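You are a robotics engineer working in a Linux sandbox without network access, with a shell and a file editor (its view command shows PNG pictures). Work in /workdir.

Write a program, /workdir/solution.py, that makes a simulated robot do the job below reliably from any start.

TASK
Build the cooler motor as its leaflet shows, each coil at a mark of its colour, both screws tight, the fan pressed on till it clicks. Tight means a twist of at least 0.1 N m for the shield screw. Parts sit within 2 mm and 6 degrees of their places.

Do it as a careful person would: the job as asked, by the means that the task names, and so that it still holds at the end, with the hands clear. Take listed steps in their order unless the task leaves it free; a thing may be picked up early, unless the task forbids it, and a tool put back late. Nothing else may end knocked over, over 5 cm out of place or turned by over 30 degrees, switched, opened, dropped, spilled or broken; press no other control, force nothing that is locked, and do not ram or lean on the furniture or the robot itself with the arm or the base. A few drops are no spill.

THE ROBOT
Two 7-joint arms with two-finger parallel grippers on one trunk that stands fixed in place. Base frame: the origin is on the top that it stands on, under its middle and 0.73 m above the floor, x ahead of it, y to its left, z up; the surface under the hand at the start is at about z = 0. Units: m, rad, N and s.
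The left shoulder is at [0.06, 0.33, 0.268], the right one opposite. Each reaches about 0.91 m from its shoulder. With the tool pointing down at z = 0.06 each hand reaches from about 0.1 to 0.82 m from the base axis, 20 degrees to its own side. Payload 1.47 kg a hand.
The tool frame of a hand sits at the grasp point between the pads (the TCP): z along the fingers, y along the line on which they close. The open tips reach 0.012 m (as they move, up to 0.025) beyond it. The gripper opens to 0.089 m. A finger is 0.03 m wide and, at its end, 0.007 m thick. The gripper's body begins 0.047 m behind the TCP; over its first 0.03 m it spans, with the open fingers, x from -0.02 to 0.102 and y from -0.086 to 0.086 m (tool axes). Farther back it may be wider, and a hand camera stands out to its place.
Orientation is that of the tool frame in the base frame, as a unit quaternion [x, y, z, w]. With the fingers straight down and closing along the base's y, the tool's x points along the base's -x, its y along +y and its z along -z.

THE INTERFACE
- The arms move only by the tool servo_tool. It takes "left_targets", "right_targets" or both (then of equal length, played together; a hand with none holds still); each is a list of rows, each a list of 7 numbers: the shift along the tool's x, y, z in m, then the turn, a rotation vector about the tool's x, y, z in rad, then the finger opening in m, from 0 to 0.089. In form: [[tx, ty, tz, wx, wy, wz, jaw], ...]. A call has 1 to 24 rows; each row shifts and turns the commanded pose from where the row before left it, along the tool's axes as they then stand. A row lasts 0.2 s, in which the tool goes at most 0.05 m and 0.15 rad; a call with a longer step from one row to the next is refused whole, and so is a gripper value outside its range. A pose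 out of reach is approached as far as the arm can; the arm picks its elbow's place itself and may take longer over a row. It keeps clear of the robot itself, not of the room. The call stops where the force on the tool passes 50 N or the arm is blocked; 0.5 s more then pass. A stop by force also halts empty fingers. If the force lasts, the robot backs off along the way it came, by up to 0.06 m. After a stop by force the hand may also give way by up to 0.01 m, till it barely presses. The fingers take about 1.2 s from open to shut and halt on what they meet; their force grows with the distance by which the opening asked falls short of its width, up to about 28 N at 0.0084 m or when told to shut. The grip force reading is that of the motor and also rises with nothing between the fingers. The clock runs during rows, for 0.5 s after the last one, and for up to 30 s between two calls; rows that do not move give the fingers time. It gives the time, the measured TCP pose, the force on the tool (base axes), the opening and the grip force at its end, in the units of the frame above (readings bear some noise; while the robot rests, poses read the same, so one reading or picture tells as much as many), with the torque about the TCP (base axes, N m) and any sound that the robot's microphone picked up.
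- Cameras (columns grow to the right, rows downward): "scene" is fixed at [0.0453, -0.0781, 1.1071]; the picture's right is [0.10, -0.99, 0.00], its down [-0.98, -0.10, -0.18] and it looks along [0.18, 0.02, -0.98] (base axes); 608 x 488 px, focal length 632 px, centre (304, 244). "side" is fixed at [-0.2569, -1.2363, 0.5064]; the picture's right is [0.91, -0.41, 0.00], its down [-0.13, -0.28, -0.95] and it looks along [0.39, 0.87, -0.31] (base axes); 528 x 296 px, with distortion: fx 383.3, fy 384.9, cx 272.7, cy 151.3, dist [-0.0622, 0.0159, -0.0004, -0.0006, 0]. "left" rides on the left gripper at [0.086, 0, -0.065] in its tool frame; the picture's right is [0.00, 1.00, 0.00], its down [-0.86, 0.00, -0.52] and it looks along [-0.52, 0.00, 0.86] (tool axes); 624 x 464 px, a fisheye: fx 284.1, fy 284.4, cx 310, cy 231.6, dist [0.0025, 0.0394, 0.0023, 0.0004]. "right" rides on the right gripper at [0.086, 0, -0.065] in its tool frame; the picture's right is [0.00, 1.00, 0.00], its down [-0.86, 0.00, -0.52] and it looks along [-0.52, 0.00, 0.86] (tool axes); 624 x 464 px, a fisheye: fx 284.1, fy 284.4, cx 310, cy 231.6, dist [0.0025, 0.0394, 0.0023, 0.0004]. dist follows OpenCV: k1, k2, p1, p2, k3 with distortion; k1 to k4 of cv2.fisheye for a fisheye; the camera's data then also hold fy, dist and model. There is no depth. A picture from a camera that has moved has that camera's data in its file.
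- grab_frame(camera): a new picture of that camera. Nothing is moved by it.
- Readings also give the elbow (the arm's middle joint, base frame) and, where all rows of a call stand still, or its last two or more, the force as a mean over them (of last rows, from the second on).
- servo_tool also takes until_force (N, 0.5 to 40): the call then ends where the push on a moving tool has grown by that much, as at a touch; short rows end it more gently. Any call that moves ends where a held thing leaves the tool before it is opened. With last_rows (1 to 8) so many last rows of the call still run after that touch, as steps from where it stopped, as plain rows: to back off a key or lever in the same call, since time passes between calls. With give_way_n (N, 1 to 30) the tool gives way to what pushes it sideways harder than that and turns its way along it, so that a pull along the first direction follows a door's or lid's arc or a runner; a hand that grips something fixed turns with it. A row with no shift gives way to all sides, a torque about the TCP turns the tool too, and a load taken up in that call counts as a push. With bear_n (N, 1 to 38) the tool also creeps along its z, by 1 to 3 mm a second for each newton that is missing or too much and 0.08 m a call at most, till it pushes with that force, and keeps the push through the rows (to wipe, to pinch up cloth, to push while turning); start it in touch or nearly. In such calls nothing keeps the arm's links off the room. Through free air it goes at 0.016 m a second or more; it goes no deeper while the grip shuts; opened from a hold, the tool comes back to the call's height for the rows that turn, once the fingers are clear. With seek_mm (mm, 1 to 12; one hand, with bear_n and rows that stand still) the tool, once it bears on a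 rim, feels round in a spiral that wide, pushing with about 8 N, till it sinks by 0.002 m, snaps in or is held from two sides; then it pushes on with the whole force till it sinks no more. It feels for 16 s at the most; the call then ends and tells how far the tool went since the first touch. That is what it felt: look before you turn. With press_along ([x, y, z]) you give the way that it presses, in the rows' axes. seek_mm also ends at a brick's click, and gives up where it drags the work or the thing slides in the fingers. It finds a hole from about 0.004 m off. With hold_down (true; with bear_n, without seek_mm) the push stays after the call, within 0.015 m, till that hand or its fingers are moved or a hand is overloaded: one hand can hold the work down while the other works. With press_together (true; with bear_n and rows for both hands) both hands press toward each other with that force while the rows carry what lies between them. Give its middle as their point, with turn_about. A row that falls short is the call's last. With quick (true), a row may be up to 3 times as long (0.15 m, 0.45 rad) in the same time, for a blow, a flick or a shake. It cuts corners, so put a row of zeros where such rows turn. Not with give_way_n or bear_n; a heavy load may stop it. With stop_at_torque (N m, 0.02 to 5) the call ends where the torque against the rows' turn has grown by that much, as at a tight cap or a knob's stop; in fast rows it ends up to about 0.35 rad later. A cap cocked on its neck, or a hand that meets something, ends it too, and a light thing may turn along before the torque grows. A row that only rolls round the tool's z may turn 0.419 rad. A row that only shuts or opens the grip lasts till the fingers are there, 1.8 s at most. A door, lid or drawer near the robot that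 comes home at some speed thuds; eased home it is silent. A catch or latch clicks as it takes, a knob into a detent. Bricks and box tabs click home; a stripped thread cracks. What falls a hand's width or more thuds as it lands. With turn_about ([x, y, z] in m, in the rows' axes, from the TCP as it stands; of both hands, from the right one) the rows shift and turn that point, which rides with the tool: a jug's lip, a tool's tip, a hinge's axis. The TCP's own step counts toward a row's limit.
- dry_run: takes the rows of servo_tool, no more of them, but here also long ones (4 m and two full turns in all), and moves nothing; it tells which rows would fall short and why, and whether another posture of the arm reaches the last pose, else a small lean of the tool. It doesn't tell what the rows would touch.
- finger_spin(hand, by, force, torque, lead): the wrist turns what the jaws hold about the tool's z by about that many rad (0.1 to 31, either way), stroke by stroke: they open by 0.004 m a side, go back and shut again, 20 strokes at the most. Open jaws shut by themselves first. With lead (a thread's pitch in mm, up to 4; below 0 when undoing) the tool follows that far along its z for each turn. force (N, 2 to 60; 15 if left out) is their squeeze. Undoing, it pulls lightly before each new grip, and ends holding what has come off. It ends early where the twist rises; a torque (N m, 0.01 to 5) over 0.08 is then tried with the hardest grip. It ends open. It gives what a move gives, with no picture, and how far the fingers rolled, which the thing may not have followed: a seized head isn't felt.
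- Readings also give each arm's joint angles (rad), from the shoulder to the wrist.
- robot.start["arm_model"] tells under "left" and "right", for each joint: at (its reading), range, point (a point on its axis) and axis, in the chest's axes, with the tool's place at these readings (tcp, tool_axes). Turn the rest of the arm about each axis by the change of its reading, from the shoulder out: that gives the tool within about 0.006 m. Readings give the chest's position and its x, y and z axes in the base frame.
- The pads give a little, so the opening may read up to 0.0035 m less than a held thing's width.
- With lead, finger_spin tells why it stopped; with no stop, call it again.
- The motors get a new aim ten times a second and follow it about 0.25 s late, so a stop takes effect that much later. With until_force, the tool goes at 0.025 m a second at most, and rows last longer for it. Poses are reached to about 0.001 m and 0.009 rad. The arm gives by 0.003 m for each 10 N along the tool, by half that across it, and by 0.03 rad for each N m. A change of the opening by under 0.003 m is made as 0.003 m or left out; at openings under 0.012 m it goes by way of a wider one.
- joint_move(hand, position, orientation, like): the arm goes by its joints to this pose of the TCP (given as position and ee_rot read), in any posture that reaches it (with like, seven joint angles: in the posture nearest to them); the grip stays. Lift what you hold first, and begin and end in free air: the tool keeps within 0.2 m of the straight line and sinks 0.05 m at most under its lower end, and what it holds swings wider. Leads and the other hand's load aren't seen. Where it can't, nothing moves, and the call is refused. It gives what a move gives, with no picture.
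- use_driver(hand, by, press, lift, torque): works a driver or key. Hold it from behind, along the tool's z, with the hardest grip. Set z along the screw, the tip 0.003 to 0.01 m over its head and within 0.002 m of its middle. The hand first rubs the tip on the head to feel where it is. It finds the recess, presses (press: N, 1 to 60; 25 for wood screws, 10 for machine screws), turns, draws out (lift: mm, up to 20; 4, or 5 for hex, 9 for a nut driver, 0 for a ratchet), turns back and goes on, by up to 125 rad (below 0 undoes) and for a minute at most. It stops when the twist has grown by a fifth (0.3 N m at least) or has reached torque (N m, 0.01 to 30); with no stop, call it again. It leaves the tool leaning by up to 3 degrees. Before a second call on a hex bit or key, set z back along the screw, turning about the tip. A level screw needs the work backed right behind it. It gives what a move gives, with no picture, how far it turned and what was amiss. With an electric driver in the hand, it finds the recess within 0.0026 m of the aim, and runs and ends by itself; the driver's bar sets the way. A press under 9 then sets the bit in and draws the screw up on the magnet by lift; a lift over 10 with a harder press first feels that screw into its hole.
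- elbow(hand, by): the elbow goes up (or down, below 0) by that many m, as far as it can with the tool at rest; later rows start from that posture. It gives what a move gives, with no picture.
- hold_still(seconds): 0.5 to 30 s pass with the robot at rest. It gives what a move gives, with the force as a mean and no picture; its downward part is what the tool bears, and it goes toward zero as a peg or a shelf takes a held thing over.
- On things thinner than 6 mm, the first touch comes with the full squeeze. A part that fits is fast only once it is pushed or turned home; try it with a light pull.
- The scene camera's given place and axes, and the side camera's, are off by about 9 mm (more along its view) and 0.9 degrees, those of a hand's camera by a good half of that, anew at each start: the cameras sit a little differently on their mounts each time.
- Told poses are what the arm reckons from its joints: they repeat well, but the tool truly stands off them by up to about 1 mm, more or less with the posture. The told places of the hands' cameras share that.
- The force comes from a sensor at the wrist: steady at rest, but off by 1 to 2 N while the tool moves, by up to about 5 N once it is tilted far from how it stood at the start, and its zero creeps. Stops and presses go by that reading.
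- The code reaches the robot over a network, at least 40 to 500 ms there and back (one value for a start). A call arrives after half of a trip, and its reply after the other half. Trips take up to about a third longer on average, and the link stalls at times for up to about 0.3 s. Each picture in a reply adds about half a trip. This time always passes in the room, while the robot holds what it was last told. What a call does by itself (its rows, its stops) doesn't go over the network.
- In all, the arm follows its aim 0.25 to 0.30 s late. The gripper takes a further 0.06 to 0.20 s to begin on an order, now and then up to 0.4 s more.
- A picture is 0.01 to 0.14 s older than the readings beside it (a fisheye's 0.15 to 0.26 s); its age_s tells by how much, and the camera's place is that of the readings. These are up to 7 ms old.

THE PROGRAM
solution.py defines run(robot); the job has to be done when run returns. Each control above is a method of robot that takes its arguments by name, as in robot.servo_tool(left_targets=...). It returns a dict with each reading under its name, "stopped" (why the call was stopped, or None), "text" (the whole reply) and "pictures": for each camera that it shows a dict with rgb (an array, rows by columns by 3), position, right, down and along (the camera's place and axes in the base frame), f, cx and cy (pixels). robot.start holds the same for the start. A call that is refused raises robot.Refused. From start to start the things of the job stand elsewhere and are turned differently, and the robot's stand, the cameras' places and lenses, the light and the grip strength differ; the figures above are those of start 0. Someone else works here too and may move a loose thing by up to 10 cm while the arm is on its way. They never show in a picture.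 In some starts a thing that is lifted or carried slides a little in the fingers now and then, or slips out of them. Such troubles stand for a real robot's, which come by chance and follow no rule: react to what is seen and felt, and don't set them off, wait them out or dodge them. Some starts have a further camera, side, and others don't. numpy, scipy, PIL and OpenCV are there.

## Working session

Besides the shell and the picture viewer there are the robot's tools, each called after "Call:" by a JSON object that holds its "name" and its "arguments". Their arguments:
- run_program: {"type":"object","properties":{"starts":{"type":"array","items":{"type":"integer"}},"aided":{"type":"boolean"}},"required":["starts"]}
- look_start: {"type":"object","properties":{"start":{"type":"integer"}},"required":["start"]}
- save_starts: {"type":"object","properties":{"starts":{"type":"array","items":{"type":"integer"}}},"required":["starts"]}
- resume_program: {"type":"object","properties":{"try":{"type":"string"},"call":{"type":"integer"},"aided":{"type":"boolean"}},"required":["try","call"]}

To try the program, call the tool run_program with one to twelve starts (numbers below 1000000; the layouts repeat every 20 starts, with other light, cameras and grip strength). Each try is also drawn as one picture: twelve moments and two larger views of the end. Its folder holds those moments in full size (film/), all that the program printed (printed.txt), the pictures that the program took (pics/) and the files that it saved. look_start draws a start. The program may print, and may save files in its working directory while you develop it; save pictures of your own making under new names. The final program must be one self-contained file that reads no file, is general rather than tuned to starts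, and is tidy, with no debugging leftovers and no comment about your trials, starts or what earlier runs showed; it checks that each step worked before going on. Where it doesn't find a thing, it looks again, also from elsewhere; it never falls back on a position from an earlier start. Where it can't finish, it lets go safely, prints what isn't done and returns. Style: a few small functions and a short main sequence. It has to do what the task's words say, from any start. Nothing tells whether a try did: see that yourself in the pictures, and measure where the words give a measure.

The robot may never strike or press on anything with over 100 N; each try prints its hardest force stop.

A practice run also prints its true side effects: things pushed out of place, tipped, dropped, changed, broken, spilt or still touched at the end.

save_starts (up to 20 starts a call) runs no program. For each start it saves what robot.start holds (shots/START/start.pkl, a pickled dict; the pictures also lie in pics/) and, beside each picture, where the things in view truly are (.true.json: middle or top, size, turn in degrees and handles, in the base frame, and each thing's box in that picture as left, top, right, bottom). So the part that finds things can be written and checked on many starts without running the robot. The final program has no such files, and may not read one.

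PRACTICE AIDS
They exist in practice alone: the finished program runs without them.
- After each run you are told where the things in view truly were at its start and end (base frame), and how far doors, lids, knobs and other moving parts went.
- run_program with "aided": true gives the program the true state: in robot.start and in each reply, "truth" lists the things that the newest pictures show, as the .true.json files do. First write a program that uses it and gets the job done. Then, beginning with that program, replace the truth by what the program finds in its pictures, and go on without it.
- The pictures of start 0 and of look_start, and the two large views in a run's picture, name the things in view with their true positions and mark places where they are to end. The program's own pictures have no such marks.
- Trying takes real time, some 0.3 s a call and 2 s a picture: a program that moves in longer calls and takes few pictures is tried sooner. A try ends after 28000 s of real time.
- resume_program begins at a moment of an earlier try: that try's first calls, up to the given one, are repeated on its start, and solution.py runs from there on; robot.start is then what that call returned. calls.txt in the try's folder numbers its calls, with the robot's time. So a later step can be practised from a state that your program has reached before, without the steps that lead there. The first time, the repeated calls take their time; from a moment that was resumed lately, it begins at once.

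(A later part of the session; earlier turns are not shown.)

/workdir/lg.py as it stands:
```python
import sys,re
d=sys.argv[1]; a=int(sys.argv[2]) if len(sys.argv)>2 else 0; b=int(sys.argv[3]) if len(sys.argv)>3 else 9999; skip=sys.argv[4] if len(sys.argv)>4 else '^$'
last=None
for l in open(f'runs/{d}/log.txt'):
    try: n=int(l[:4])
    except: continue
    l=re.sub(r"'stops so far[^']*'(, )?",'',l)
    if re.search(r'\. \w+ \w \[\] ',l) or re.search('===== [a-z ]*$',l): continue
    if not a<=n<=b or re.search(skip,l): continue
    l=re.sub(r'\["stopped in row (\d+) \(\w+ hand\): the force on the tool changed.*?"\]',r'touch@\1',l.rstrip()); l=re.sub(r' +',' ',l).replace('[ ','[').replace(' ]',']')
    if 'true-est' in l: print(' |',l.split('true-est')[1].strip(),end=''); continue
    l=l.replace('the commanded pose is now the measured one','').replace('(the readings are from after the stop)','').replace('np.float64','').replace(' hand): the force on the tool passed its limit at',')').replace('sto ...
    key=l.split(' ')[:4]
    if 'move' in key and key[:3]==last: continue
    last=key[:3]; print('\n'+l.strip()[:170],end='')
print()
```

Call:
{"name": "run_program", "arguments": {"starts": [47,50,68,76,78,66,60,65,61,77,63,74], "aided": true}}

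```text
start 47: the program ran to its end; ended at 2578 s after 860 calls; force stops 0; side effects: none; picture: runs/037_start47/film.png
truly, at the start (base frame, m): blued spring washer middle [0.24, -0.172, 0.015], turned -90.0 degrees; sealed motor bearing middle [0.24, -0.227, 0.018], turned -90.0 degrees; red pole coil middle [0.265, 0.163, 0.02], turned 106.0 degrees; yellow pole coil middle [0.221, 0.115, 0.02], turned 79.0 degrees; red pole coil middle [0.142, 0.247, 0.02], turned -167.0 degrees; yellow pole coil middle [0.298, 0.216, 0.02], turned -20.0 degrees; red pole coil middle [0.221, 0.255, 0.02], turned 50.0 degrees; yellow pole coil middle [0.331, 0.307, 0.02], turned 112.0 degrees; red pole coil middle [0.18, 0.328, 0.02], turned 40.0 degrees; yellow pole coil middle [0.345, 0.415, 0.02], turned 157.0 degrees; cage rotor middle [0.236, -0.065, 0.042], turned 137.0 degrees; brass rotor spacer middle [0.299, -0.281, 0.005], turned 107.0 degrees; sealed motor bearing middle [0.24, -0.283, 0.018], turned -90.0 degrees; upper motor shield middle [0.435, 0.175, 0.013], turned -10.0 degrees; black water slinger middle [0.167, -0.055, 0.003], turned -138.0 degrees; shield screw middle [0.587, -0.228, 0.004], turned -80.0 degrees
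truly, at the end (base frame, m): blued spring washer middle [0.356, 0.01, 0.005], turned -65.0 degrees; sealed motor bearing middle [0.355, 0.01, 0.01], turned -166.0 degrees; red pole coil middle [0.32, 0.01, 0.03], turned 180.0 degrees; yellow pole coil middle [0.33, 0.035, 0.03], turned 134.0 degrees; red pole coil middle [0.39, 0.01, 0.03], turned 1.0 degrees; yellow pole coil middle [0.381, -0.015, 0.03], turned -44.0 degrees; red pole coil middle [0.355, -0.026, 0.03], turned -90.0 degrees; yellow pole coil middle [0.329, -0.015, 0.03], turned -134.0 degrees; red pole coil middle [0.355, 0.045, 0.03], turned 90.0 degrees; yellow pole coil middle [0.38, 0.035, 0.03], turned 46.0 degrees; cage rotor middle [0.355, 0.01, 0.049], turned 167.0 degrees; brass rotor spacer middle [0.355, 0.009, 0.049], turned 77.0 degrees; sealed motor bearing middle [0.355, 0.009, 0.057], turned -75.0 degrees; upper motor shield middle [0.355, 0.009, 0.055], turned -90.0 degrees; black water slinger middle [0.167, -0.055, 0.003], turned -138.0 degrees; shield screw middle [0.587, -0.228, 0.004], turned -80.0 degrees
73 there is no room for the fingers at the washer; trying again
555 neither hand gets at the screw or its place; trying again
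565 neither hand gets at the screw or its place; trying again
574 neither hand gets at the screw or its place; trying again
690 no screw is to be seen; trying again
724 neither hand gets at the screw or its place; trying again
736 neither hand gets at the screw or its place; trying again
745 neither hand gets at the screw or its place; trying again
860 no screw is to be seen; trying again
calls 860 t 2577.2 real 4643

start 50: the program ran to its end; ended at 2068 s after 960 calls; force stops 1, the hardest at 50 N; side effects: none; picture: runs/037_start50/film.png
truly, at the start (base frame, m): blued spring washer middle [0.24, -0.172, 0.015], turned -90.0 degrees; sealed motor bearing middle [0.24, -0.227, 0.018], turned -90.0 degrees; red pole coil middle [0.217, 0.041, 0.02], turned -93.0 degrees; yellow pole coil middle [0.255, 0.127, 0.02], turned -30.0 degrees; red pole coil middle [0.103, 0.206, 0.02], turned -152.0 degrees; yellow pole coil middle [0.219, 0.19, 0.02], turned 129.0 degrees; red pole coil middle [0.242, 0.26, 0.02], turned 125.0 degrees; yellow pole coil middle [0.302, 0.261, 0.02], turned -1.0 degrees; red pole coil middle [0.257, 0.397, 0.02], turned -57.0 degrees; yellow pole coil middle [0.3, 0.335, 0.02], turned -42.0 degrees; cage rotor middle [0.119, -0.158, 0.038], turned 131.0 degrees; brass rotor spacer middle [0.341, -0.121, 0.005], turned 34.0 degrees; sealed motor bearing middle [0.24, -0.283, 0.018], turned -90.0 degrees; upper motor shield middle [0.425, 0.183, 0.013], turned -8.0 degrees; black water slinger middle [0.144, -0.188, 0.003], turned -8.0 degrees; shield screw middle [0.357, -0.167, 0.004], turned 120.0 degrees
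truly, at the end (base frame, m): blued spring washer middle [0.355, 0.01, 0.005], turned 128.0 degrees; sealed motor bearing middle [0.355, 0.01, 0.057], turned -119.0 degrees; red pole coil middle [0.391, 0.01, 0.03], turned 0.0 degrees; yellow pole coil middle [0.381, 0.035, 0.03], turned 45.0 degrees; red pole coil middle [0.356, -0.026, 0.03], turned -89.0 degrees; yellow pole coil middle [0.33, 0.034, 0.03], turned 135.0 degrees; red pole coil middle [0.355, 0.045, 0.03], turned 90.0 degrees; yellow pole coil middle [0.381, -0.016, 0.03], turned -44.0 degrees; red pole coil middle [0.32, 0.009, 0.03], turned -179.0 degrees; yellow pole coil middle [0.331, -0.016, 0.03], turned -134.0 degrees; cage rotor middle [0.355, 0.01, 0.049], turned -89.0 degrees; brass rotor spacer middle [0.355, 0.01, 0.049], turned 11.0 degrees; upper motor shield middle [0.355, 0.01, 0.055], turned -89.0 degrees; black water slinger middle [0.356, 0.01, 0.071], turned -36.0 degrees; shield screw middle [0.355, 0.076, 0.042], turned 68.0 degrees; shield screw middle [0.356, -0.056, 0.042], turned -110.0 degrees
175 the red coil is not where it was; trying again
822 the screw is not tight yet; trying again
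935 The motor is built.
calls 935 t 2067.8 real 5823

start 68: the program ran to its end; ended at 2655 s after 992 calls; force stops 0; side effects: none; picture: runs/037_start68/film.png
truly, at the start (base frame, m): blued spring washer middle [0.19, -0.172, 0.015], turned -90.0 degrees; sealed motor bearing middle [0.19, -0.227, 0.018], turned -90.0 degrees; red pole coil middle [0.168, 0.009, 0.02], turned 130.0 degrees; yellow pole coil middle [0.254, 0.125, 0.02], turned -34.0 degrees; red pole coil middle [0.055, 0.155, 0.02], turned -135.0 degrees; yellow pole coil middle [0.154, 0.124, 0.02], turned -12.0 degrees; red pole coil middle [0.112, 0.236, 0.02], turned 30.0 degrees; yellow pole coil middle [0.288, 0.295, 0.02], turned 15.0 degrees; red pole coil middle [0.001, 0.221, 0.02], turned 118.0 degrees; yellow pole coil middle [0.146, 0.291, 0.02], turned 139.0 degrees; cage rotor middle [0.08, 0.062, 0.042], turned 147.0 degrees; brass rotor spacer middle [0.242, -0.37, 0.005], turned -122.0 degrees; sealed motor bearing middle [0.19, -0.283, 0.018], turned -90.0 degrees; upper motor shield middle [0.378, 0.176, 0.013], turned -7.0 degrees; black water slinger middle [0.128, -0.119, 0.003], turned -124.0 degrees; shield screw middle [0.455, -0.256, 0.004], turned -141.0 degrees
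truly, at the end (base frame, m): blued spring washer middle [0.305, 0.01, 0.005], turned 52.0 degrees; sealed motor bearing middle [0.306, 0.011, 0.057], turned -101.0 degrees; red pole coil middle [0.27, 0.01, 0.03], turned 179.0 degrees; yellow pole coil middle [0.28, -0.015, 0.03], turned -134.0 degrees; red pole coil middle [0.341, 0.01, 0.03], turned 1.0 degrees; yellow pole coil middle [0.331, -0.015, 0.03], turned -45.0 degrees; red pole coil middle [0.305, 0.046, 0.03], turned 91.0 degrees; yellow pole coil middle [0.28, 0.035, 0.03], turned 135.0 degrees; red pole coil middle [0.305, -0.026, 0.03], turned -90.0 degrees; yellow pole coil middle [0.331, 0.036, 0.03], turned 45.0 degrees; cage rotor middle [0.306, 0.011, 0.049], turned 178.0 degrees; brass rotor spacer middle [0.305, 0.011, 0.049], turned -55.0 degrees; sealed motor bearing middle [0.306, 0.011, 0.01], turned -46.0 degrees; upper motor shield middle [0.306, 0.011, 0.055], turned -90.0 degrees; black water slinger middle [0.306, 0.011, 0.071], turned -166.0 degrees; shield screw middle [0.306, -0.056, 0.042], turned 48.0 degrees
339 the yellow coil slipped out; trying again
403 the yellow coil is not where it was; trying again
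451 the yellow coil slipped out; trying again
872 the screw is not tight yet; trying again
991 The motor is built.
calls 991 t 2654.6 real 6539

start 76: the program ran to its end; ended at 2627 s after 1108 calls; force stops 0; side effects: none; picture: runs/037_start76/film.png
truly, at the start (base frame, m): blued spring washer middle [0.24, -0.272, 0.015], turned -90.0 degrees; sealed motor bearing middle [0.24, -0.327, 0.018], turned -90.0 degrees; red pole coil middle [0.171, -0.034, 0.02], turned -93.0 degrees; yellow pole coil middle [0.185, -0.083, 0.02], turned -164.0 degrees; red pole coil middle [0.284, 0.032, 0.02], turned 22.0 degrees; yellow pole coil middle [0.314, 0.114, 0.02], turned -29.0 degrees; red pole coil middle [0.206, 0.102, 0.02], turned -5.0 degrees; yellow pole coil middle [0.208, 0.159, 0.02], turned 6.0 degrees; red pole coil middle [0.183, 0.327, 0.02], turned 11.0 degrees; yellow pole coil middle [0.163, 0.258, 0.02], turned 157.0 degrees; cage rotor middle [0.352, -0.398, 0.022], turned -91.0 degrees; brass rotor spacer middle [0.187, 0.017, 0.005], turned -112.0 degrees; sealed motor bearing middle [0.24, -0.383, 0.018], turned -90.0 degrees; upper motor shield middle [0.433, 0.08, 0.013], turned -11.0 degrees; black water slinger middle [0.229, -0.019, 0.003], turned -7.0 degrees; shield screw middle [0.319, -0.244, 0.004], turned -1.0 degrees
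truly, at the end (base frame, m): sealed motor bearing middle [0.354, -0.09, 0.057], turned -45.0 degrees; red pole coil middle [0.318, -0.091, 0.03], turned 180.0 degrees; yellow pole coil middle [0.329, -0.065, 0.03], turned 134.0 degrees; red pole coil middle [0.353, -0.126, 0.03], turned -90.0 degrees; yellow pole coil middle [0.328, -0.116, 0.03], turned -135.0 degrees; red pole coil middle [0.354, -0.055, 0.03], turned 91.0 degrees; yellow pole coil middle [0.379, -0.116, 0.03], turned -46.0 degrees; red pole coil middle [0.389, -0.091, 0.03], turned 1.0 degrees; yellow pole coil middle [0.379, -0.066, 0.03], turned 45.0 degrees; cage rotor middle [0.354, -0.091, 0.049], turned 10.0 degrees; brass rotor spacer middle [0.354, -0.091, 0.049], turned -85.0 degrees; sealed motor bearing middle [0.353, -0.091, 0.01], turned -35.0 degrees; upper motor shield middle [0.354, -0.09, 0.055], turned -90.0 degrees; black water slinger middle [0.354, -0.09, 0.071], turned -34.0 degrees; shield screw middle [0.354, -0.025, 0.042], turned 80.0 degrees; shield screw middle [0.353, -0.157, 0.042], turned -157.0 degrees
253 the yellow coil slipped out; trying again
327 the yellow coil is not where it was; trying again
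423 the rotor slipped out; trying again
733 the screw is not tight yet; trying again
807 the screw is not tight yet; trying again
891 the screw is not tight yet; trying again
898 the driver slipped out; trying again
1108 The motor is built.
calls 1108 t 2626.6 real 6790

start 78: the program ran to its end; ended at 1174 s after 529 calls; force stops 1, the hardest at 50 N; side effects: cm spacer is still touched; picture: runs/037_start78/film.png
truly, at the start (base frame, m): blued spring washer middle [0.24, -0.272, 0.015], turned -90.0 degrees; sealed motor bearing middle [0.239, -0.327, 0.018], turned -91.0 degrees; red pole coil middle [0.204, 0.021, 0.02], turned -64.0 degrees; yellow pole coil middle [0.276, 0.013, 0.02], turned -1.0 degrees; red pole coil middle [0.218, 0.128, 0.02], turned 112.0 degrees; yellow pole coil middle [0.396, 0.078, 0.02], turned -7.0 degrees; red pole coil middle [0.205, 0.192, 0.02], turned -9.0 degrees; yellow pole coil middle [0.317, 0.077, 0.02], turned 6.0 degrees; red pole coil middle [0.254, 0.351, 0.02], turned 11.0 degrees; yellow pole coil middle [0.302, 0.254, 0.02], turned 108.0 degrees; cage rotor middle [0.475, -0.16, 0.042], turned -70.0 degrees; brass rotor spacer middle [0.111, -0.263, 0.005], turned -45.0 degrees; sealed motor bearing middle [0.24, -0.383, 0.018], turned -90.0 degrees; upper motor shield middle [0.173, -0.127, 0.013], turned -25.0 degrees; black water slinger middle [0.487, -0.289, 0.003], turned -58.0 degrees; shield screw middle [0.39, -0.318, 0.004], turned -42.0 degrees
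truly, at the end (base frame, m): sealed motor bearing middle [0.239, -0.327, 0.018], turned -91.0 degrees; red pole coil middle [0.346, -0.125, 0.03], turned -95.0 degrees; yellow pole coil middle [0.378, -0.068, 0.03], turned 41.0 degrees; red pole coil middle [0.354, -0.055, 0.03], turned 86.0 degrees; yellow pole coil middle [0.322, -0.113, 0.03], turned -141.0 degrees; red pole coil middle [0.385, -0.093, 0.03], turned -6.0 degrees; yellow pole coil middle [0.373, -0.117, 0.03], turned -51.0 degrees; red pole coil middle [0.314, -0.086, 0.03], turned 176.0 degrees; yellow pole coil middle [0.327, -0.062, 0.03], turned 130.0 degrees; cage rotor middle [0.35, -0.09, 0.049], turned -100.0 degrees; brass rotor spacer middle [0.112, -0.261, 0.007], turned -44.0 degrees; sealed motor bearing middle [0.35, -0.09, 0.01], turned -25.0 degrees; upper motor shield middle [0.301, 0.088, 0.013], turned -54.0 degrees; black water slinger middle [0.487, -0.289, 0.003], turned -58.0 degrees; shield screw middle [0.39, -0.318, 0.004], turned -42.0 degrees; shield screw middle [0.398, -0.459, 0.004], turned -49.0 degrees
433 the right arm finds no way; trying again
439 the right arm finds no way; trying again
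445 the right arm finds no way; trying again
451 the right arm finds no way; trying again
457 the right arm finds no way; trying again
463 the right arm finds no way; trying again
469 the right arm finds no way; trying again
475 the right arm finds no way; trying again
481 the right arm finds no way; trying again
487 the right arm finds no way; trying again
493 the right arm finds no way; trying again
499 the right arm finds no way; trying again
505 the right arm finds no way; trying again
511 the right arm finds no way
517 the right arm finds no way; trying again
523 the right arm finds no way; trying again
529 the right arm finds no way
529 Not done: spacer, bearing, shield, screw, screw, tightening the screws, slinger, fan
calls 529 t 1173.8 real 2503

start 66: the program ran to its end; ended at 1854 s after 862 calls; force stops 0; side effects: none; picture: runs/037_start66/film.png
truly, at the start (base frame, m): blued spring washer middle [0.24, -0.372, 0.015], turned -90.0 degrees; sealed motor bearing middle [0.24, -0.427, 0.018], turned -90.0 degrees; red pole coil middle [0.132, -0.168, 0.02], turned -70.0 degrees; yellow pole coil middle [0.254, -0.029, 0.02], turned 9.0 degrees; red pole coil middle [0.234, -0.079, 0.02], turned -146.0 degrees; yellow pole coil middle [0.307, 0.001, 0.02], turned -22.0 degrees; red pole coil middle [0.181, 0.035, 0.02], turned 62.0 degrees; yellow pole coil middle [0.266, 0.101, 0.02], turned 11.0 degrees; red pole coil middle [0.099, 0.172, 0.02], turned 137.0 degrees; yellow pole coil middle [0.206, 0.13, 0.02], turned -177.0 degrees; cage rotor middle [0.172, -0.254, 0.042], turned 137.0 degrees; brass rotor spacer middle [0.118, -0.408, 0.005], turned -148.0 degrees; sealed motor bearing middle [0.24, -0.483,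 0.018], turned -90.0 degrees; upper motor shield middle [0.434, -0.03, 0.013], turned -11.0 degrees; black water slinger middle [0.096, -0.561, 0.003], turned -145.0 degrees; shield screw middle [0.405, -0.457, 0.004], turned 30.0 degrees
truly, at the end (base frame, m): red pole coil middle [0.388, -0.188, 0.03], turned 2.0 degrees; yellow pole coil middle [0.378, -0.213, 0.03], turned -44.0 degrees; red pole coil middle [0.317, -0.188, 0.03], turned -179.0 degrees; yellow pole coil middle [0.327, -0.163, 0.03], turned 134.0 degrees; red pole coil middle [0.352, -0.152, 0.03], turned 88.0 degrees; yellow pole coil middle [0.377, -0.162, 0.03], turned 45.0 degrees; red pole coil middle [0.352, -0.224, 0.03], turned -90.0 degrees; yellow pole coil middle [0.327, -0.213, 0.03], turned -135.0 degrees; cage rotor middle [0.352, -0.188, 0.049], turned -58.0 degrees; upper motor shield middle [0.353, -0.188, 0.055], turned -90.0 degrees; black water slinger middle [0.096, -0.561, 0.003], turned -145.0 degrees; shield screw middle [0.352, -0.122, 0.042], turned 65.0 degrees; shield screw middle [0.353, -0.254, 0.047], turned -18.0 degrees; cream cooling fan middle [0.375, 0.177, 0.01], turned 37.0 degrees; red cross screwdriver middle [0.312, -0.449, 0.015], turned 87.0 degrees; cooler motor frame middle [0.352, -0.188, 0.021], turned -90.0 degrees
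391 the rotor slipped out; trying again
576 the screw slipped out; trying again
arguments, tries=tries)
    ~~~~~~~^^^^^^^^^^^^^^^^^^^^^^^^^^^^^^^^^^^^^^^^
  File "solution.py", line 2067, in top
    r=p(action,bench,*a,**k)
  File "solution.py", line 1297, in persist
    return action(bench, *arguments)
  File "solution.py", line 1962, in screw_down
    persist(tighten, bench, screw, tries=10)
    ~~~~~~~^^^^^^^^^^^^^^^^^^^^^^^^^^^^^^^^^
  File "solution.py", line 2067, in top
    r=p(action,bench,*a,**k)
  File "solution.py", line 1297, in persist
    return action(bench, *arguments)
  File "solution.py", line 1917, in tighten
    stop = spin(arm, STROKE, 3 if before < TIGHT_RECESS + 0.0016 else 1, bear_n=10, stop_at_torque=0.2)
  File "solution.py", line 1901, in spin
    stop = arm.rows([(0, 0, 0, 0, 0, angle / calls / 24)] * 24, turn_about=tip_of(arm, np.eye(4)).tolist(), **options)["stopped"]
           ~~~~~~~~^^^^^^^^^^^^^^^^^^^^^^^^^^^^^^^^^^^^^^^^^^^^^^^^^^^^^^^^^^^^^^^^^^^^^^^^^^^^^^^^^^^^^^^^^^^^^^^^^^^
  File "solution.py", line 803, in rows
    return self.read(self.robot.servo_tool(**{f"{self.side}_targets": targets}, **options))
                     ~~~~~~~~~~~~~~~~~~~~~^^^^^^^^^^^^^^^^^^^^^^^^^^^^^^^^^^^^^^^^^^^^^^^^
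  File "solution.py", line 2007, in g
    try: r=f(**k)
           ~^^^^^
           ~~~~~~~~~~~~^^
Refused: row 1 steps farther than a row can; nothing moved

calls 860 t 1853.6 real 4673

start 60: the program ran to its end; ended at 2313 s after 1146 calls; force stops 0; side effects: none; picture: runs/037_start60/film.png
truly, at the start (base frame, m): blued spring washer middle [0.24, -0.272, 0.015], turned -90.0 degrees; sealed motor bearing middle [0.24, -0.327, 0.018], turned -90.0 degrees; red pole coil middle [0.259, 0.05, 0.02], turned -99.0 degrees; yellow pole coil middle [0.316, 0.023, 0.02], turned -43.0 degrees; red pole coil middle [0.092, 0.008, 0.02], turned -97.0 degrees; yellow pole coil middle [0.289, 0.103, 0.02], turned -35.0 degrees; red pole coil middle [0.155, 0.179, 0.02], turned -37.0 degrees; yellow pole coil middle [0.307, 0.202, 0.02], turned -12.0 degrees; red pole coil middle [0.163, 0.232, 0.02], turned 83.0 degrees; yellow pole coil middle [0.224, 0.175, 0.02], turned -178.0 degrees; cage rotor middle [0.527, -0.387, 0.042], turned -80.0 degrees; brass rotor spacer middle [0.171, -0.457, 0.005], turned -79.0 degrees; sealed motor bearing middle [0.24, -0.383, 0.018], turned -90.0 degrees; upper motor shield middle [0.435, 0.075, 0.013], turned -10.0 degrees; black water slinger middle [0.483, -0.156, 0.003], turned -38.0 degrees; shield screw middle [0.334, -0.278, 0.004], turned 94.0 degrees
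truly, at the end (base frame, m): sealed motor bearing middle [0.352, -0.086, 0.057], turned -52.0 degrees; red pole coil middle [0.356, -0.122, 0.03], turned -86.0 degrees; red pole coil middle [0.347, -0.051, 0.03], turned 94.0 degrees; yellow pole coil middle [0.324, -0.064, 0.03], turned 141.0 degrees; yellow pole coil middle [0.379, -0.108, 0.03], turned -38.0 degrees; cage rotor middle [0.352, -0.087, 0.049], turned -32.0 degrees; brass rotor spacer middle [0.352, -0.087, 0.049], turned 2.0 degrees; sealed motor bearing middle [0.352, -0.087, 0.01], turned -16.0 degrees; upper motor shield middle [0.352, -0.086, 0.055], turned -85.0 degrees; black water slinger middle [0.352, -0.087, 0.071], turned -67.0 degrees; shield screw middle [0.359, -0.152, 0.042], turned -106.0 degrees; cream cooling fan middle [0.352, -0.087, 0.087], turned 127.0 degrees; scrap tray middle [0.285, 0.64, 0.013], turned -90.0 degrees; red cross screwdriver middle [0.329, -0.431, 0.015], turned 74.0 degrees
707 the screw is not tight yet; trying again
788 the screw is not tight yet; trying again
888 the screw is not tight yet; trying again
1042 the screw is not tight yet; trying again
1146 The motor is built.
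calls 1146 t 2313.0 real 7056

start 65: the program ran to its end; ended at 1642 s after 768 calls; force stops 0; side effects: none; picture: runs/037_start65/film.png
truly, at the start (base frame, m): blued spring washer middle [0.24, -0.272, 0.015], turned -90.0 degrees; sealed motor bearing middle [0.24, -0.327, 0.018], turned -90.0 degrees; red pole coil middle [0.193, -0.042, 0.02], turned 144.0 degrees; yellow pole coil middle [0.208, 0.027, 0.02], turned 1.0 degrees; red pole coil middle [0.124, 0.042, 0.02], turned 85.0 degrees; yellow pole coil middle [0.293, 0.123, 0.02], turned -5.0 degrees; red pole coil middle [0.173, 0.129, 0.02], turned 72.0 degrees; yellow pole coil middle [0.357, 0.221, 0.02], turned 56.0 degrees; red pole coil middle [0.205, 0.29, 0.02], turned -133.0 degrees; yellow pole coil middle [0.297, 0.253, 0.02], turned -162.0 degrees; cage rotor middle [0.484, -0.213, 0.042], turned -71.0 degrees; brass rotor spacer middle [0.139, -0.109, 0.005], turned 88.0 degrees; sealed motor bearing middle [0.24, -0.383, 0.018], turned -90.0 degrees; upper motor shield middle [0.435, 0.075, 0.013], turned -10.0 degrees; black water slinger middle [0.104, -0.256, 0.003], turned -31.0 degrees; shield screw middle [0.408, -0.282, 0.004], turned 33.0 degrees
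truly, at the end (base frame, m): blued spring washer middle [0.353, -0.092, 0.005], turned -149.0 degrees; sealed motor bearing middle [0.354, -0.092, 0.01], turned -51.0 degrees; red pole coil middle [0.318, -0.09, 0.03], turned 177.0 degrees; yellow pole coil middle [0.38, -0.068, 0.03], turned 42.0 degrees; red pole coil middle [0.389, -0.094, 0.03], turned -2.0 degrees; yellow pole coil middle [0.328, -0.116, 0.03], turned -140.0 degrees; red pole coil middle [0.355, -0.056, 0.03], turned 88.0 degrees; yellow pole coil middle [0.33, -0.066, 0.03], turned 132.0 degrees; red pole coil middle [0.352, -0.127, 0.03], turned -92.0 degrees; yellow pole coil middle [0.378, -0.118, 0.03], turned -47.0 degrees; cage rotor middle [0.354, -0.092, 0.049], turned -37.0 degrees; brass rotor spacer middle [0.354, -0.092, 0.049], turned 44.0 degrees; sealed motor bearing middle [0.354, -0.092, 0.057], turned -88.0 degrees; upper motor shield middle [0.353, -0.093, 0.055], turned -93.0 degrees; black water slinger middle [0.104, -0.256, 0.003], turned -31.0 degrees; shield screw middle [0.35, -0.158, 0.048], turned -84.0 degrees
422 the bearing slipped out; trying again
652 the screw is not tight yet; trying again
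arguments, tries=tries)
    ~~~~~~~^^^^^^^^^^^^^^^^^^^^^^^^^^^^^^^^^^^^^^^^
  File "solution.py", line 2067, in top
    r=p(action,bench,*a,**k)
  File "solution.py", line 1297, in persist
    return action(bench, *arguments)
  File "solution.py", line 1962, in screw_down
    persist(tighten, bench, screw, tries=10)
    ~~~~~~~^^^^^^^^^^^^^^^^^^^^^^^^^^^^^^^^^
  File "solution.py", line 2067, in top
    r=p(action,bench,*a,**k)
  File "solution.py", line 1297, in persist
    return action(bench, *arguments)
  File "solution.py", line 1917, in tighten
    stop = spin(arm, STROKE, 3 if before < TIGHT_RECESS + 0.0016 else 1, bear_n=10, stop_at_torque=0.2)
  File "solution.py", line 1901, in spin
    stop = arm.rows([(0, 0, 0, 0, 0, angle / calls / 24)] * 24, turn_about=tip_of(arm, np.eye(4)).tolist(), **options)["stopped"]
           ~~~~~~~~^^^^^^^^^^^^^^^^^^^^^^^^^^^^^^^^^^^^^^^^^^^^^^^^^^^^^^^^^^^^^^^^^^^^^^^^^^^^^^^^^^^^^^^^^^^^^^^^^^^
  File "solution.py", line 803, in rows
    return self.read(self.robot.servo_tool(**{f"{self.side}_targets": targets}, **options))
                     ~~~~~~~~~~~~~~~~~~~~~^^^^^^^^^^^^^^^^^^^^^^^^^^^^^^^^^^^^^^^^^^^^^^^^
  File "solution.py", line 2007, in g
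    try: r=f(**k)
           ~^^^^^
           ~~~~~~~~~~~~^^
Refused: row 1 steps farther than a row can; nothing moved

calls 766 t 1642.4 real 4514

start 61: the program ran to its end; ended at 1862 s after 877 calls; force stops 0; side effects: none; picture: runs/037_start61/film.png
truly, at the start (base frame, m): blued spring washer middle [0.24, -0.372, 0.015], turned -90.0 degrees; sealed motor bearing middle [0.24, -0.427, 0.018], turned -90.0 degrees; red pole coil middle [0.287, 0.068, 0.02], turned 141.0 degrees; yellow pole coil middle [0.201, -0.166, 0.02], turned 45.0 degrees; red pole coil middle [0.137, -0.047, 0.02], turned -172.0 degrees; yellow pole coil middle [0.263, -0.034, 0.02], turned 25.0 degrees; red pole coil middle [0.204, 0.034, 0.02], turned 134.0 degrees; yellow pole coil middle [0.129, 0.027, 0.02], turned -134.0 degrees; red pole coil middle [0.127, 0.098, 0.02], turned 34.0 degrees; yellow pole coil middle [0.282, 0.162, 0.02], turned -99.0 degrees; cage rotor middle [0.454, -0.258, 0.042], turned 4.0 degrees; brass rotor spacer middle [0.4, -0.583, 0.005], turned -162.0 degrees; sealed motor bearing middle [0.24, -0.483, 0.018], turned -90.0 degrees; upper motor shield middle [0.435, -0.025, 0.013], turned -10.0 degrees; black water slinger middle [0.094, -0.418, 0.003], turned 67.0 degrees; shield screw middle [0.506, -0.334, 0.004], turned -55.0 degrees
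truly, at the end (base frame, m): sealed motor bearing middle [0.358, -0.19, 0.01], turned -47.0 degrees; red pole coil middle [0.356, -0.225, 0.03], turned -92.0 degrees; red pole coil middle [0.393, -0.191, 0.03], turned -1.0 degrees; yellow pole coil middle [0.331, -0.214, 0.03], turned -136.0 degrees; red pole coil middle [0.321, -0.188, 0.03], turned 178.0 degrees; yellow pole coil middle [0.384, -0.165, 0.03], turned 44.0 degrees; cage rotor middle [0.357, -0.19, 0.049], turned 33.0 degrees; brass rotor spacer middle [0.358, -0.19, 0.049], turned -96.0 degrees; sealed motor bearing middle [0.357, -0.19, 0.057], turned 27.0 degrees; upper motor shield middle [0.357, -0.19, 0.055], turned -92.0 degrees; black water slinger middle [0.358, -0.19, 0.071], turned 148.0 degrees; shield screw middle [0.359, -0.124, 0.042], turned 43.0 degrees; shield screw middle [0.355, -0.255, 0.042], turned -86.0 degrees; cream cooling fan middle [0.357, -0.19, 0.087], turned -61.0 degrees; scrap tray middle [0.285, 0.54, 0.013], turned -90.0 degrees; red cross screwdriver middle [0.323, -0.433, 0.015], turned 82.0 degrees
803 the slinger is not where it was; trying again
877 The motor is built.
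calls 877 t 1861.8 real 5223

start 77: the program ran to its end; ended at 1754 s after 823 calls; force stops 0; side effects: none; picture: runs/037_start77/film.png
truly, at the start (base frame, m): blued spring washer middle [0.24, -0.172, 0.015], turned -90.0 degrees; sealed motor bearing middle [0.24, -0.227, 0.018], turned -90.0 degrees; red pole coil middle [0.174, 0.061, 0.02], turned -109.0 degrees; yellow pole coil middle [0.275, 0.147, 0.02], turned -1.0 degrees; red pole coil middle [0.186, 0.193, 0.02], turned -51.0 degrees; yellow pole coil middle [0.208, 0.127, 0.02], turned 14.0 degrees; red pole coil middle [0.19, 0.246, 0.02], turned -101.0 degrees; yellow pole coil middle [0.329, 0.281, 0.02], turned -179.0 degrees; red pole coil middle [0.189, 0.358, 0.02], turned -145.0 degrees; yellow pole coil middle [0.305, 0.351, 0.02], turned -38.0 degrees; cage rotor middle [0.245, -0.015, 0.042], turned -103.0 degrees; brass rotor spacer middle [0.469, 0.01, 0.005], turned 48.0 degrees; sealed motor bearing middle [0.24, -0.283, 0.018], turned -90.0 degrees; upper motor shield middle [0.435, 0.175, 0.013], turned -10.0 degrees; black water slinger middle [0.232, 0.047, 0.003], turned 48.0 degrees; shield screw middle [0.481, -0.119, 0.004], turned -45.0 degrees
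truly, at the end (base frame, m): red pole coil middle [0.319, 0.01, 0.03], turned 178.0 degrees; yellow pole coil middle [0.38, -0.016, 0.03], turned -46.0 degrees; red pole coil middle [0.391, 0.009, 0.03], turned -1.0 degrees; yellow pole coil middle [0.331, 0.036, 0.03], turned 136.0 degrees; red pole coil middle [0.354, -0.026, 0.03], turned -91.0 degrees; yellow pole coil middle [0.381, 0.034, 0.03], turned 42.0 degrees; red pole coil middle [0.356, 0.045, 0.03], turned 86.0 degrees; yellow pole coil middle [0.329, -0.015, 0.03], turned -137.0 degrees; cage rotor middle [0.355, 0.009, 0.049], turned -139.0 degrees; sealed motor bearing middle [0.355, 0.009, 0.057], turned -63.0 degrees; upper motor shield middle [0.355, 0.009, 0.055], turned -92.0 degrees; black water slinger middle [0.232, 0.047, 0.003], turned 48.0 degrees; shield screw middle [0.353, -0.056, 0.048], turned -111.0 degrees; shield screw middle [0.357, 0.076, 0.043], turned -74.0 degrees; cream cooling fan middle [0.484, 0.331, 0.01], turned -92.0 degrees; red cross screwdriver middle [0.388, -0.327, 0.015], turned 87.0 degrees
778 the screw is not tight yet; trying again
lution.py", line 1984, in run
    persist(action, bench, *arguments, tries=tries)
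    ~~~~~~~^^^^^^^^^^^^^^^^^^^^^^^^^^^^^^^^^^^^^^^^
  File "solution.py", line 2067, in top
    r=p(action,bench,*a,**k)
  File "solution.py", line 1297, in persist
    return action(bench, *arguments)
  File "solution.py", line 1962, in screw_down
    persist(tighten, bench, screw, tries=10)
    ~~~~~~~^^^^^^^^^^^^^^^^^^^^^^^^^^^^^^^^^
  File "solution.py", line 2067, in top
    r=p(action,bench,*a,**k)
  File "solution.py", line 1297, in persist
    return action(bench, *arguments)
  File "solution.py", line 1925, in tighten
    spin(arm, -STROKE)
    ~~~~^^^^^^^^^^^^^^
  File "solution.py", line 1901, in spin
    stop = arm.rows([(0, 0, 0, 0, 0, angle / calls / 24)] * 24, turn_about=tip_of(arm, np.eye(4)).tolist(), **options)["stopped"]
           ~~~~~~~~^^^^^^^^^^^^^^^^^^^^^^^^^^^^^^^^^^^^^^^^^^^^^^^^^^^^^^^^^^^^^^^^^^^^^^^^^^^^^^^^^^^^^^^^^^^^^^^^^^^
  File "solution.py", line 803, in rows
    return self.read(self.robot.servo_tool(**{f"{self.side}_targets": targets}, **options))
                     ~~~~~~~~~~~~~~~~~~~~~^^^^^^^^^^^^^^^^^^^^^^^^^^^^^^^^^^^^^^^^^^^^^^^^
  File "solution.py", line 2007, in g
    try: r=f(**k)
           ~^^^^^
           ~~~~~~~~~~~~^^
Refused: row 1 steps farther than a row can; nothing moved

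calls 822 t 1753.7 real 4500

start 63: the program ran to its end; ended at 2476 s after 870 calls; force stops 0; side effects: none; picture: runs/037_start63/film.png
truly, at the start (base frame, m): blued spring washer middle [0.19, -0.122, 0.015], turned -90.0 degrees; sealed motor bearing middle [0.19, -0.177, 0.018], turned -90.0 degrees; red pole coil middle [0.088, 0.084, 0.02], turned -121.0 degrees; yellow pole coil middle [0.216, 0.12, 0.02], turned 21.0 degrees; red pole coil middle [0.137, 0.233, 0.02], turned 73.0 degrees; yellow pole coil middle [0.241, 0.186, 0.02], turned 11.0 degrees; red pole coil middle [0.234, 0.249, 0.02], turned 37.0 degrees; yellow pole coil middle [0.337, 0.377, 0.02], turned -42.0 degrees; red pole coil middle [0.159, 0.482, 0.02], turned 109.0 degrees; yellow pole coil middle [0.338, 0.48, 0.02], turned -16.0 degrees; cage rotor middle [0.185, 0.028, 0.042], turned -71.0 degrees; brass rotor spacer middle [0.095, -0.035, 0.005], turned -166.0 degrees; sealed motor bearing middle [0.19, -0.233, 0.018], turned -90.0 degrees; upper motor shield middle [0.356, 0.228, 0.013], turned 93.0 degrees; black water slinger middle [0.093, -0.103, 0.003], turned 15.0 degrees; shield screw middle [0.352, -0.121, 0.004], turned -46.0 degrees
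truly, at the end (base frame, m): blued spring washer middle [0.3, 0.062, 0.005], turned 144.0 degrees; sealed motor bearing middle [0.3, 0.062, 0.01], turned 56.0 degrees; red pole coil middle [0.335, 0.059, 0.03], turned -5.0 degrees; yellow pole coil middle [0.277, 0.089, 0.03], turned 133.0 degrees; red pole coil middle [0.264, 0.065, 0.03], turned 174.0 degrees; yellow pole coil middle [0.327, 0.085, 0.03], turned 40.0 degrees; red pole coil middle [0.296, 0.026, 0.03], turned -94.0 degrees; yellow pole coil middle [0.322, 0.034, 0.03], turned -50.0 degrees; red pole coil middle [0.303, 0.098, 0.03], turned 85.0 degrees; yellow pole coil middle [0.273, 0.039, 0.03], turned -141.0 degrees; cage rotor middle [0.3, 0.062, 0.049], turned -39.0 degrees; sealed motor bearing middle [0.3, 0.062, 0.057], turned -68.0 degrees; upper motor shield middle [0.299, 0.062, 0.055], turned 85.0 degrees; black water slinger middle [0.093, -0.103, 0.003], turned 15.0 degrees; shield screw middle [0.294, -0.004, 0.048], turned -91.0 degrees; shield screw middle [0.339, 0.005, 0.004], turned -4.0 degrees
153 the red coil slipped out; trying again
542 the screw slipped out; trying again
587 neither hand gets at the screw or its place; trying again
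604 the screw is not where it was; trying again
622 the screw is not where it was; trying again
654 the screw is not where it was; trying again
666 the screw is not where it was; trying again
678 the screw is not where it was; trying again
687 neither hand gets at the screw or its place; trying again
703 there is no room for the fingers at the screw; trying again
709 the screw is not where it was; trying again
829 the screw is not where it was; trying again
838 neither hand gets at the screw or its place; trying again
846 neither hand gets at the screw or its place; trying again
854 neither hand gets at the screw or its place; trying again
866 the screw is not where it was
867 Not done: screw, tightening the screws, slinger, fan
calls 867 t 2475.8 real 4768

start 74: the program ran to its end; ended at 2595 s after 1072 calls; force stops 1, the hardest at 50 N; side effects: none; picture: runs/037_start74/film.png
truly, at the start (base frame, m): blued spring washer middle [0.19, -0.172, 0.015], turned -90.0 degrees; sealed motor bearing middle [0.19, -0.227, 0.018], turned -90.0 degrees; red pole coil middle [0.168, 0.164, 0.02], turned 103.0 degrees; yellow pole coil middle [0.152, 0.091, 0.02], turned 7.0 degrees; red pole coil middle [0.184, 0.212, 0.02], turned -172.0 degrees; yellow pole coil middle [0.247, 0.131, 0.02], turned -10.0 degrees; red pole coil middle [0.247, 0.177, 0.02], turned -5.0 degrees; yellow pole coil middle [0.202, 0.287, 0.02], turned 10.0 degrees; red pole coil middle [0.245, 0.233, 0.02], turned 79.0 degrees; yellow pole coil middle [0.255, 0.316, 0.02], turned -11.0 degrees; cage rotor middle [0.26, -0.102, 0.042], turned 179.0 degrees; brass rotor spacer middle [0.34, -0.261, 0.005], turned -15.0 degrees; sealed motor bearing middle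 [0.19, -0.283, 0.018], turned -90.0 degrees; upper motor shield middle [0.385, 0.175, 0.013], turned -10.0 degrees; black water slinger middle [0.411, -0.02, 0.003], turned -157.0 degrees; shield screw middle [0.336, -0.097, 0.004], turned 96.0 degrees
truly, at the end (base frame, m): blued spring washer middle [0.305, 0.009, 0.005], turned 70.0 degrees; red pole coil middle [0.305, -0.026, 0.03], turned -89.0 degrees; yellow pole coil middle [0.279, 0.035, 0.03], turned 135.0 degrees; red pole coil middle [0.341, 0.01, 0.03], turned 0.0 degrees; yellow pole coil middle [0.33, -0.015, 0.03], turned -44.0 degrees; red pole coil middle [0.305, 0.046, 0.03], turned 90.0 degrees; yellow pole coil middle [0.279, -0.015, 0.03], turned -135.0 degrees; red pole coil middle [0.269, 0.01, 0.03], turned -179.0 degrees; yellow pole coil middle [0.33, 0.036, 0.03], turned 45.0 degrees; cage rotor middle [0.305, 0.01, 0.049], turned 78.0 degrees; upper motor shield middle [0.305, 0.01, 0.055], turned -90.0 degrees; black water slinger middle [0.411, -0.02, 0.003], turned -157.0 degrees; cream cooling fan middle [0.437, 0.323, 0.01], turned 143.0 degrees; red cross screwdriver middle [0.303, -0.317, 0.015], turned 95.0 degrees; cooler motor frame middle [0.305, 0.01, 0.021], turned -90.0 degrees; cooler motor leaflet middle [0.579, 0.01, 0.133], turned -90.0 degrees
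131 the red coil slipped out; trying again
299 there is no room for the fingers at the red coil; trying again
330 the red coil slipped out; trying again
435 the yellow coil slipped out; trying again
495 the yellow coil is not where it was; trying again
562 the rotor slipped out; trying again
582 the rotor slipped out; trying again
598 the rotor lies otherwise than it seemed; trying again
602 the rotor lies otherwise than it seemed; trying again
608 the rotor lies otherwise than it seemed; trying again
613 the rotor lies otherwise than it seemed; trying again
634 the rotor lies otherwise than it seemed; trying again
638 the rotor lies otherwise than it seemed; trying again
970 the screw is not tight yet; trying again
995 the screw is not tight yet; trying again
arguments, tries=tries)
    ~~~~~~~^^^^^^^^^^^^^^^^^^^^^^^^^^^^^^^^^^^^^^^^
  File "solution.py", line 2067, in top
    r=p(action,bench,*a,**k)
  File "solution.py", line 1297, in persist
    return action(bench, *arguments)
  File "solution.py", line 1962, in screw_down
    persist(tighten, bench, screw, tries=10)
    ~~~~~~~^^^^^^^^^^^^^^^^^^^^^^^^^^^^^^^^^
  File "solution.py", line 2067, in top
    r=p(action,bench,*a,**k)
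  File "solution.py", line 1297, in persist
    return action(bench, *arguments)
  File "solution.py", line 1917, in tighten
    stop = spin(arm, STROKE, 3 if before < TIGHT_RECESS + 0.0016 else 1, bear_n=10, stop_at_torque=0.2)
  File "solution.py", line 1901, in spin
    stop = arm.rows([(0, 0, 0, 0, 0, angle / calls / 24)] * 24, turn_about=tip_of(arm, np.eye(4)).tolist(), **options)["stopped"]
           ~~~~~~~~^^^^^^^^^^^^^^^^^^^^^^^^^^^^^^^^^^^^^^^^^^^^^^^^^^^^^^^^^^^^^^^^^^^^^^^^^^^^^^^^^^^^^^^^^^^^^^^^^^^
  File "solution.py", line 803, in rows
    return self.read(self.robot.servo_tool(**{f"{self.side}_targets": targets}, **options))
                     ~~~~~~~~~~~~~~~~~~~~~^^^^^^^^^^^^^^^^^^^^^^^^^^^^^^^^^^^^^^^^^^^^^^^^
  File "solution.py", line 2007, in g
    try: r=f(**k)
           ~^^^^^
           ~~~~~~~~~~~~^^
Refused: row 1 steps farther than a row can; nothing moved

calls 1071 t 2594.7 real 5489
```

```bash
cd /workdir; for s in 66 65 77; do echo "--- $s"; n=$(grep '===== job 17' runs/037_start$s/log.txt | awk '{print $1}'); python lg.py 037_start$s $n 9999 'hop|track|move|true-est|held|gap|confirm|touch@|changed by' | cut -c1-190 | head -48; done
```

```text
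--- 66

616 ===== job 17 t 1341.1 real 3006 cpu 341
660 driver longer by 2.9
664 tip [0.5 -1. 176.6] [[0.5, -2.3], [0.5, -1.4]]
675 touched [352.3 -122.2 56.8] [354. -122.5 47.9]
676 stroke 56.8 [-2.3 -0.6 56.1] None
688 stroke 56.0 [-1.6 -0. 55.3] None
702 stroke 55.2 [-1.1 0.2 54.7] None
706 stroke 55.7 [-0.3 -0.4 53.6] None
722 stroke 54.6 [-1.5 -0.6 53.] None
734 stroke 53.3 [-0.4 -0.6 52.] None
740 stroke 52.8 [-1. -0.7 51.3] None
754 stroke 52.3 [0.1 -0.4 50.2] None
760 . servo_tool r ['row 9 (right hand): the torque grew by the amount asked; '] [-1.2 -0.7 -0.1]
760 stroke 51.1 [0.9 0.5 49.8] row 9 (right hand): the torque grew by the amount asked;
766 driver longer by -1.3
770 tip [-6. 0. 175.3] [[-7.0, -1.3], [-6.9, -1.1]]
781 touched [354.2 -255.2 56.] [355.5 -254.2 48.1]
782 stroke 56.0 [-1.7 -0.6 54.] None
796 stroke 54.9 [-2.3 -0.7 53.3] None
--- 65

567 ===== job 17 t 1207.2 real 2845 cpu 286
593 driver longer by 2.7
597 tip [-1. 1. 175.8] [[-1.0, -0.3], [-1.1, -0.6]]
608 touched [356.3 -26.6 54.8] [355.9 -27.9 47.9]
609 stroke 54.8 [0.5 0.9 54.] None
621 stroke 54.7 [1.4 1.7 53.1] None
625 stroke 54.5 [0.3 1.2 52.4] None
639 stroke 52.2 [0.6 1.9 51.4] None
645 stroke 52.0 [0.8 1.5 50.5] None
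651 stroke 51.4 [0.1 1.5 49.6] None
652 !! the screw is not tight yet; trying again
658 driver longer by -3.2
662 tip [-4. 2. 172.6] [[-4.5, 1.3], [-4.5, 1.5]]
673 touched [357.1 -27.1 52.6] [356.1 -28.1 47.9]
676 stroke 52.6 [-1.2 2.7 51.9] None
698 stroke 53.1 [-1.2 1.7 51.] None
724 . servo_tool l ['row 8 (left hand): the torque grew by the amount asked; '] [-0.2 0.2 0.5]
724 stroke 50.9 [-0.1 -0.2 50.5] row 8 (left hand): the torque grew by the amount asked;
730 driver longer by -0.8
734 tip [-10.5 0.5 171.8] [[-11.5, -0.2], [-11.4, 0.2]]
745 touched [349. -159.9 60.] [349. -159.8 48.1]
--- 77

613 ===== job 17 t 1322.3 real 2895 cpu 311
639 driver longer by 1.9
643 tip [-1. 0.5 175.9] [[-1.6, -0.9], [-1.5, -0.3]]
654 touched [356.2 74.5 58.3] [355.8 74.3 48.]
655 stroke 58.3 [-0.6 0.6 56.3] None
681 stroke 56.7 [-0.7 1. 55.4] None
685 stroke 55.6 [-0.9 1.1 53.3] None
697 stroke 54.3 [0.2 0.5 51.9] None
725 stroke 52.1 [-1.2 1.8 51.2] None
751 stroke 52.4 [-0.5 0.9 50.2] None
777 stroke 51.2 [-0.1 0.6 48.8] None
778 !! the screw is not tight yet; trying again
784 driver longer by -3.1
788 tip [-13. 0.5 172.8] [[-13.8, 1.4], [-13.6, 1.3]]
799 touched [357.4 74.2 52.4] [356.4 74.2 48.]
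802 stroke 52.4 [-1.6 1.5 50.9] None
```

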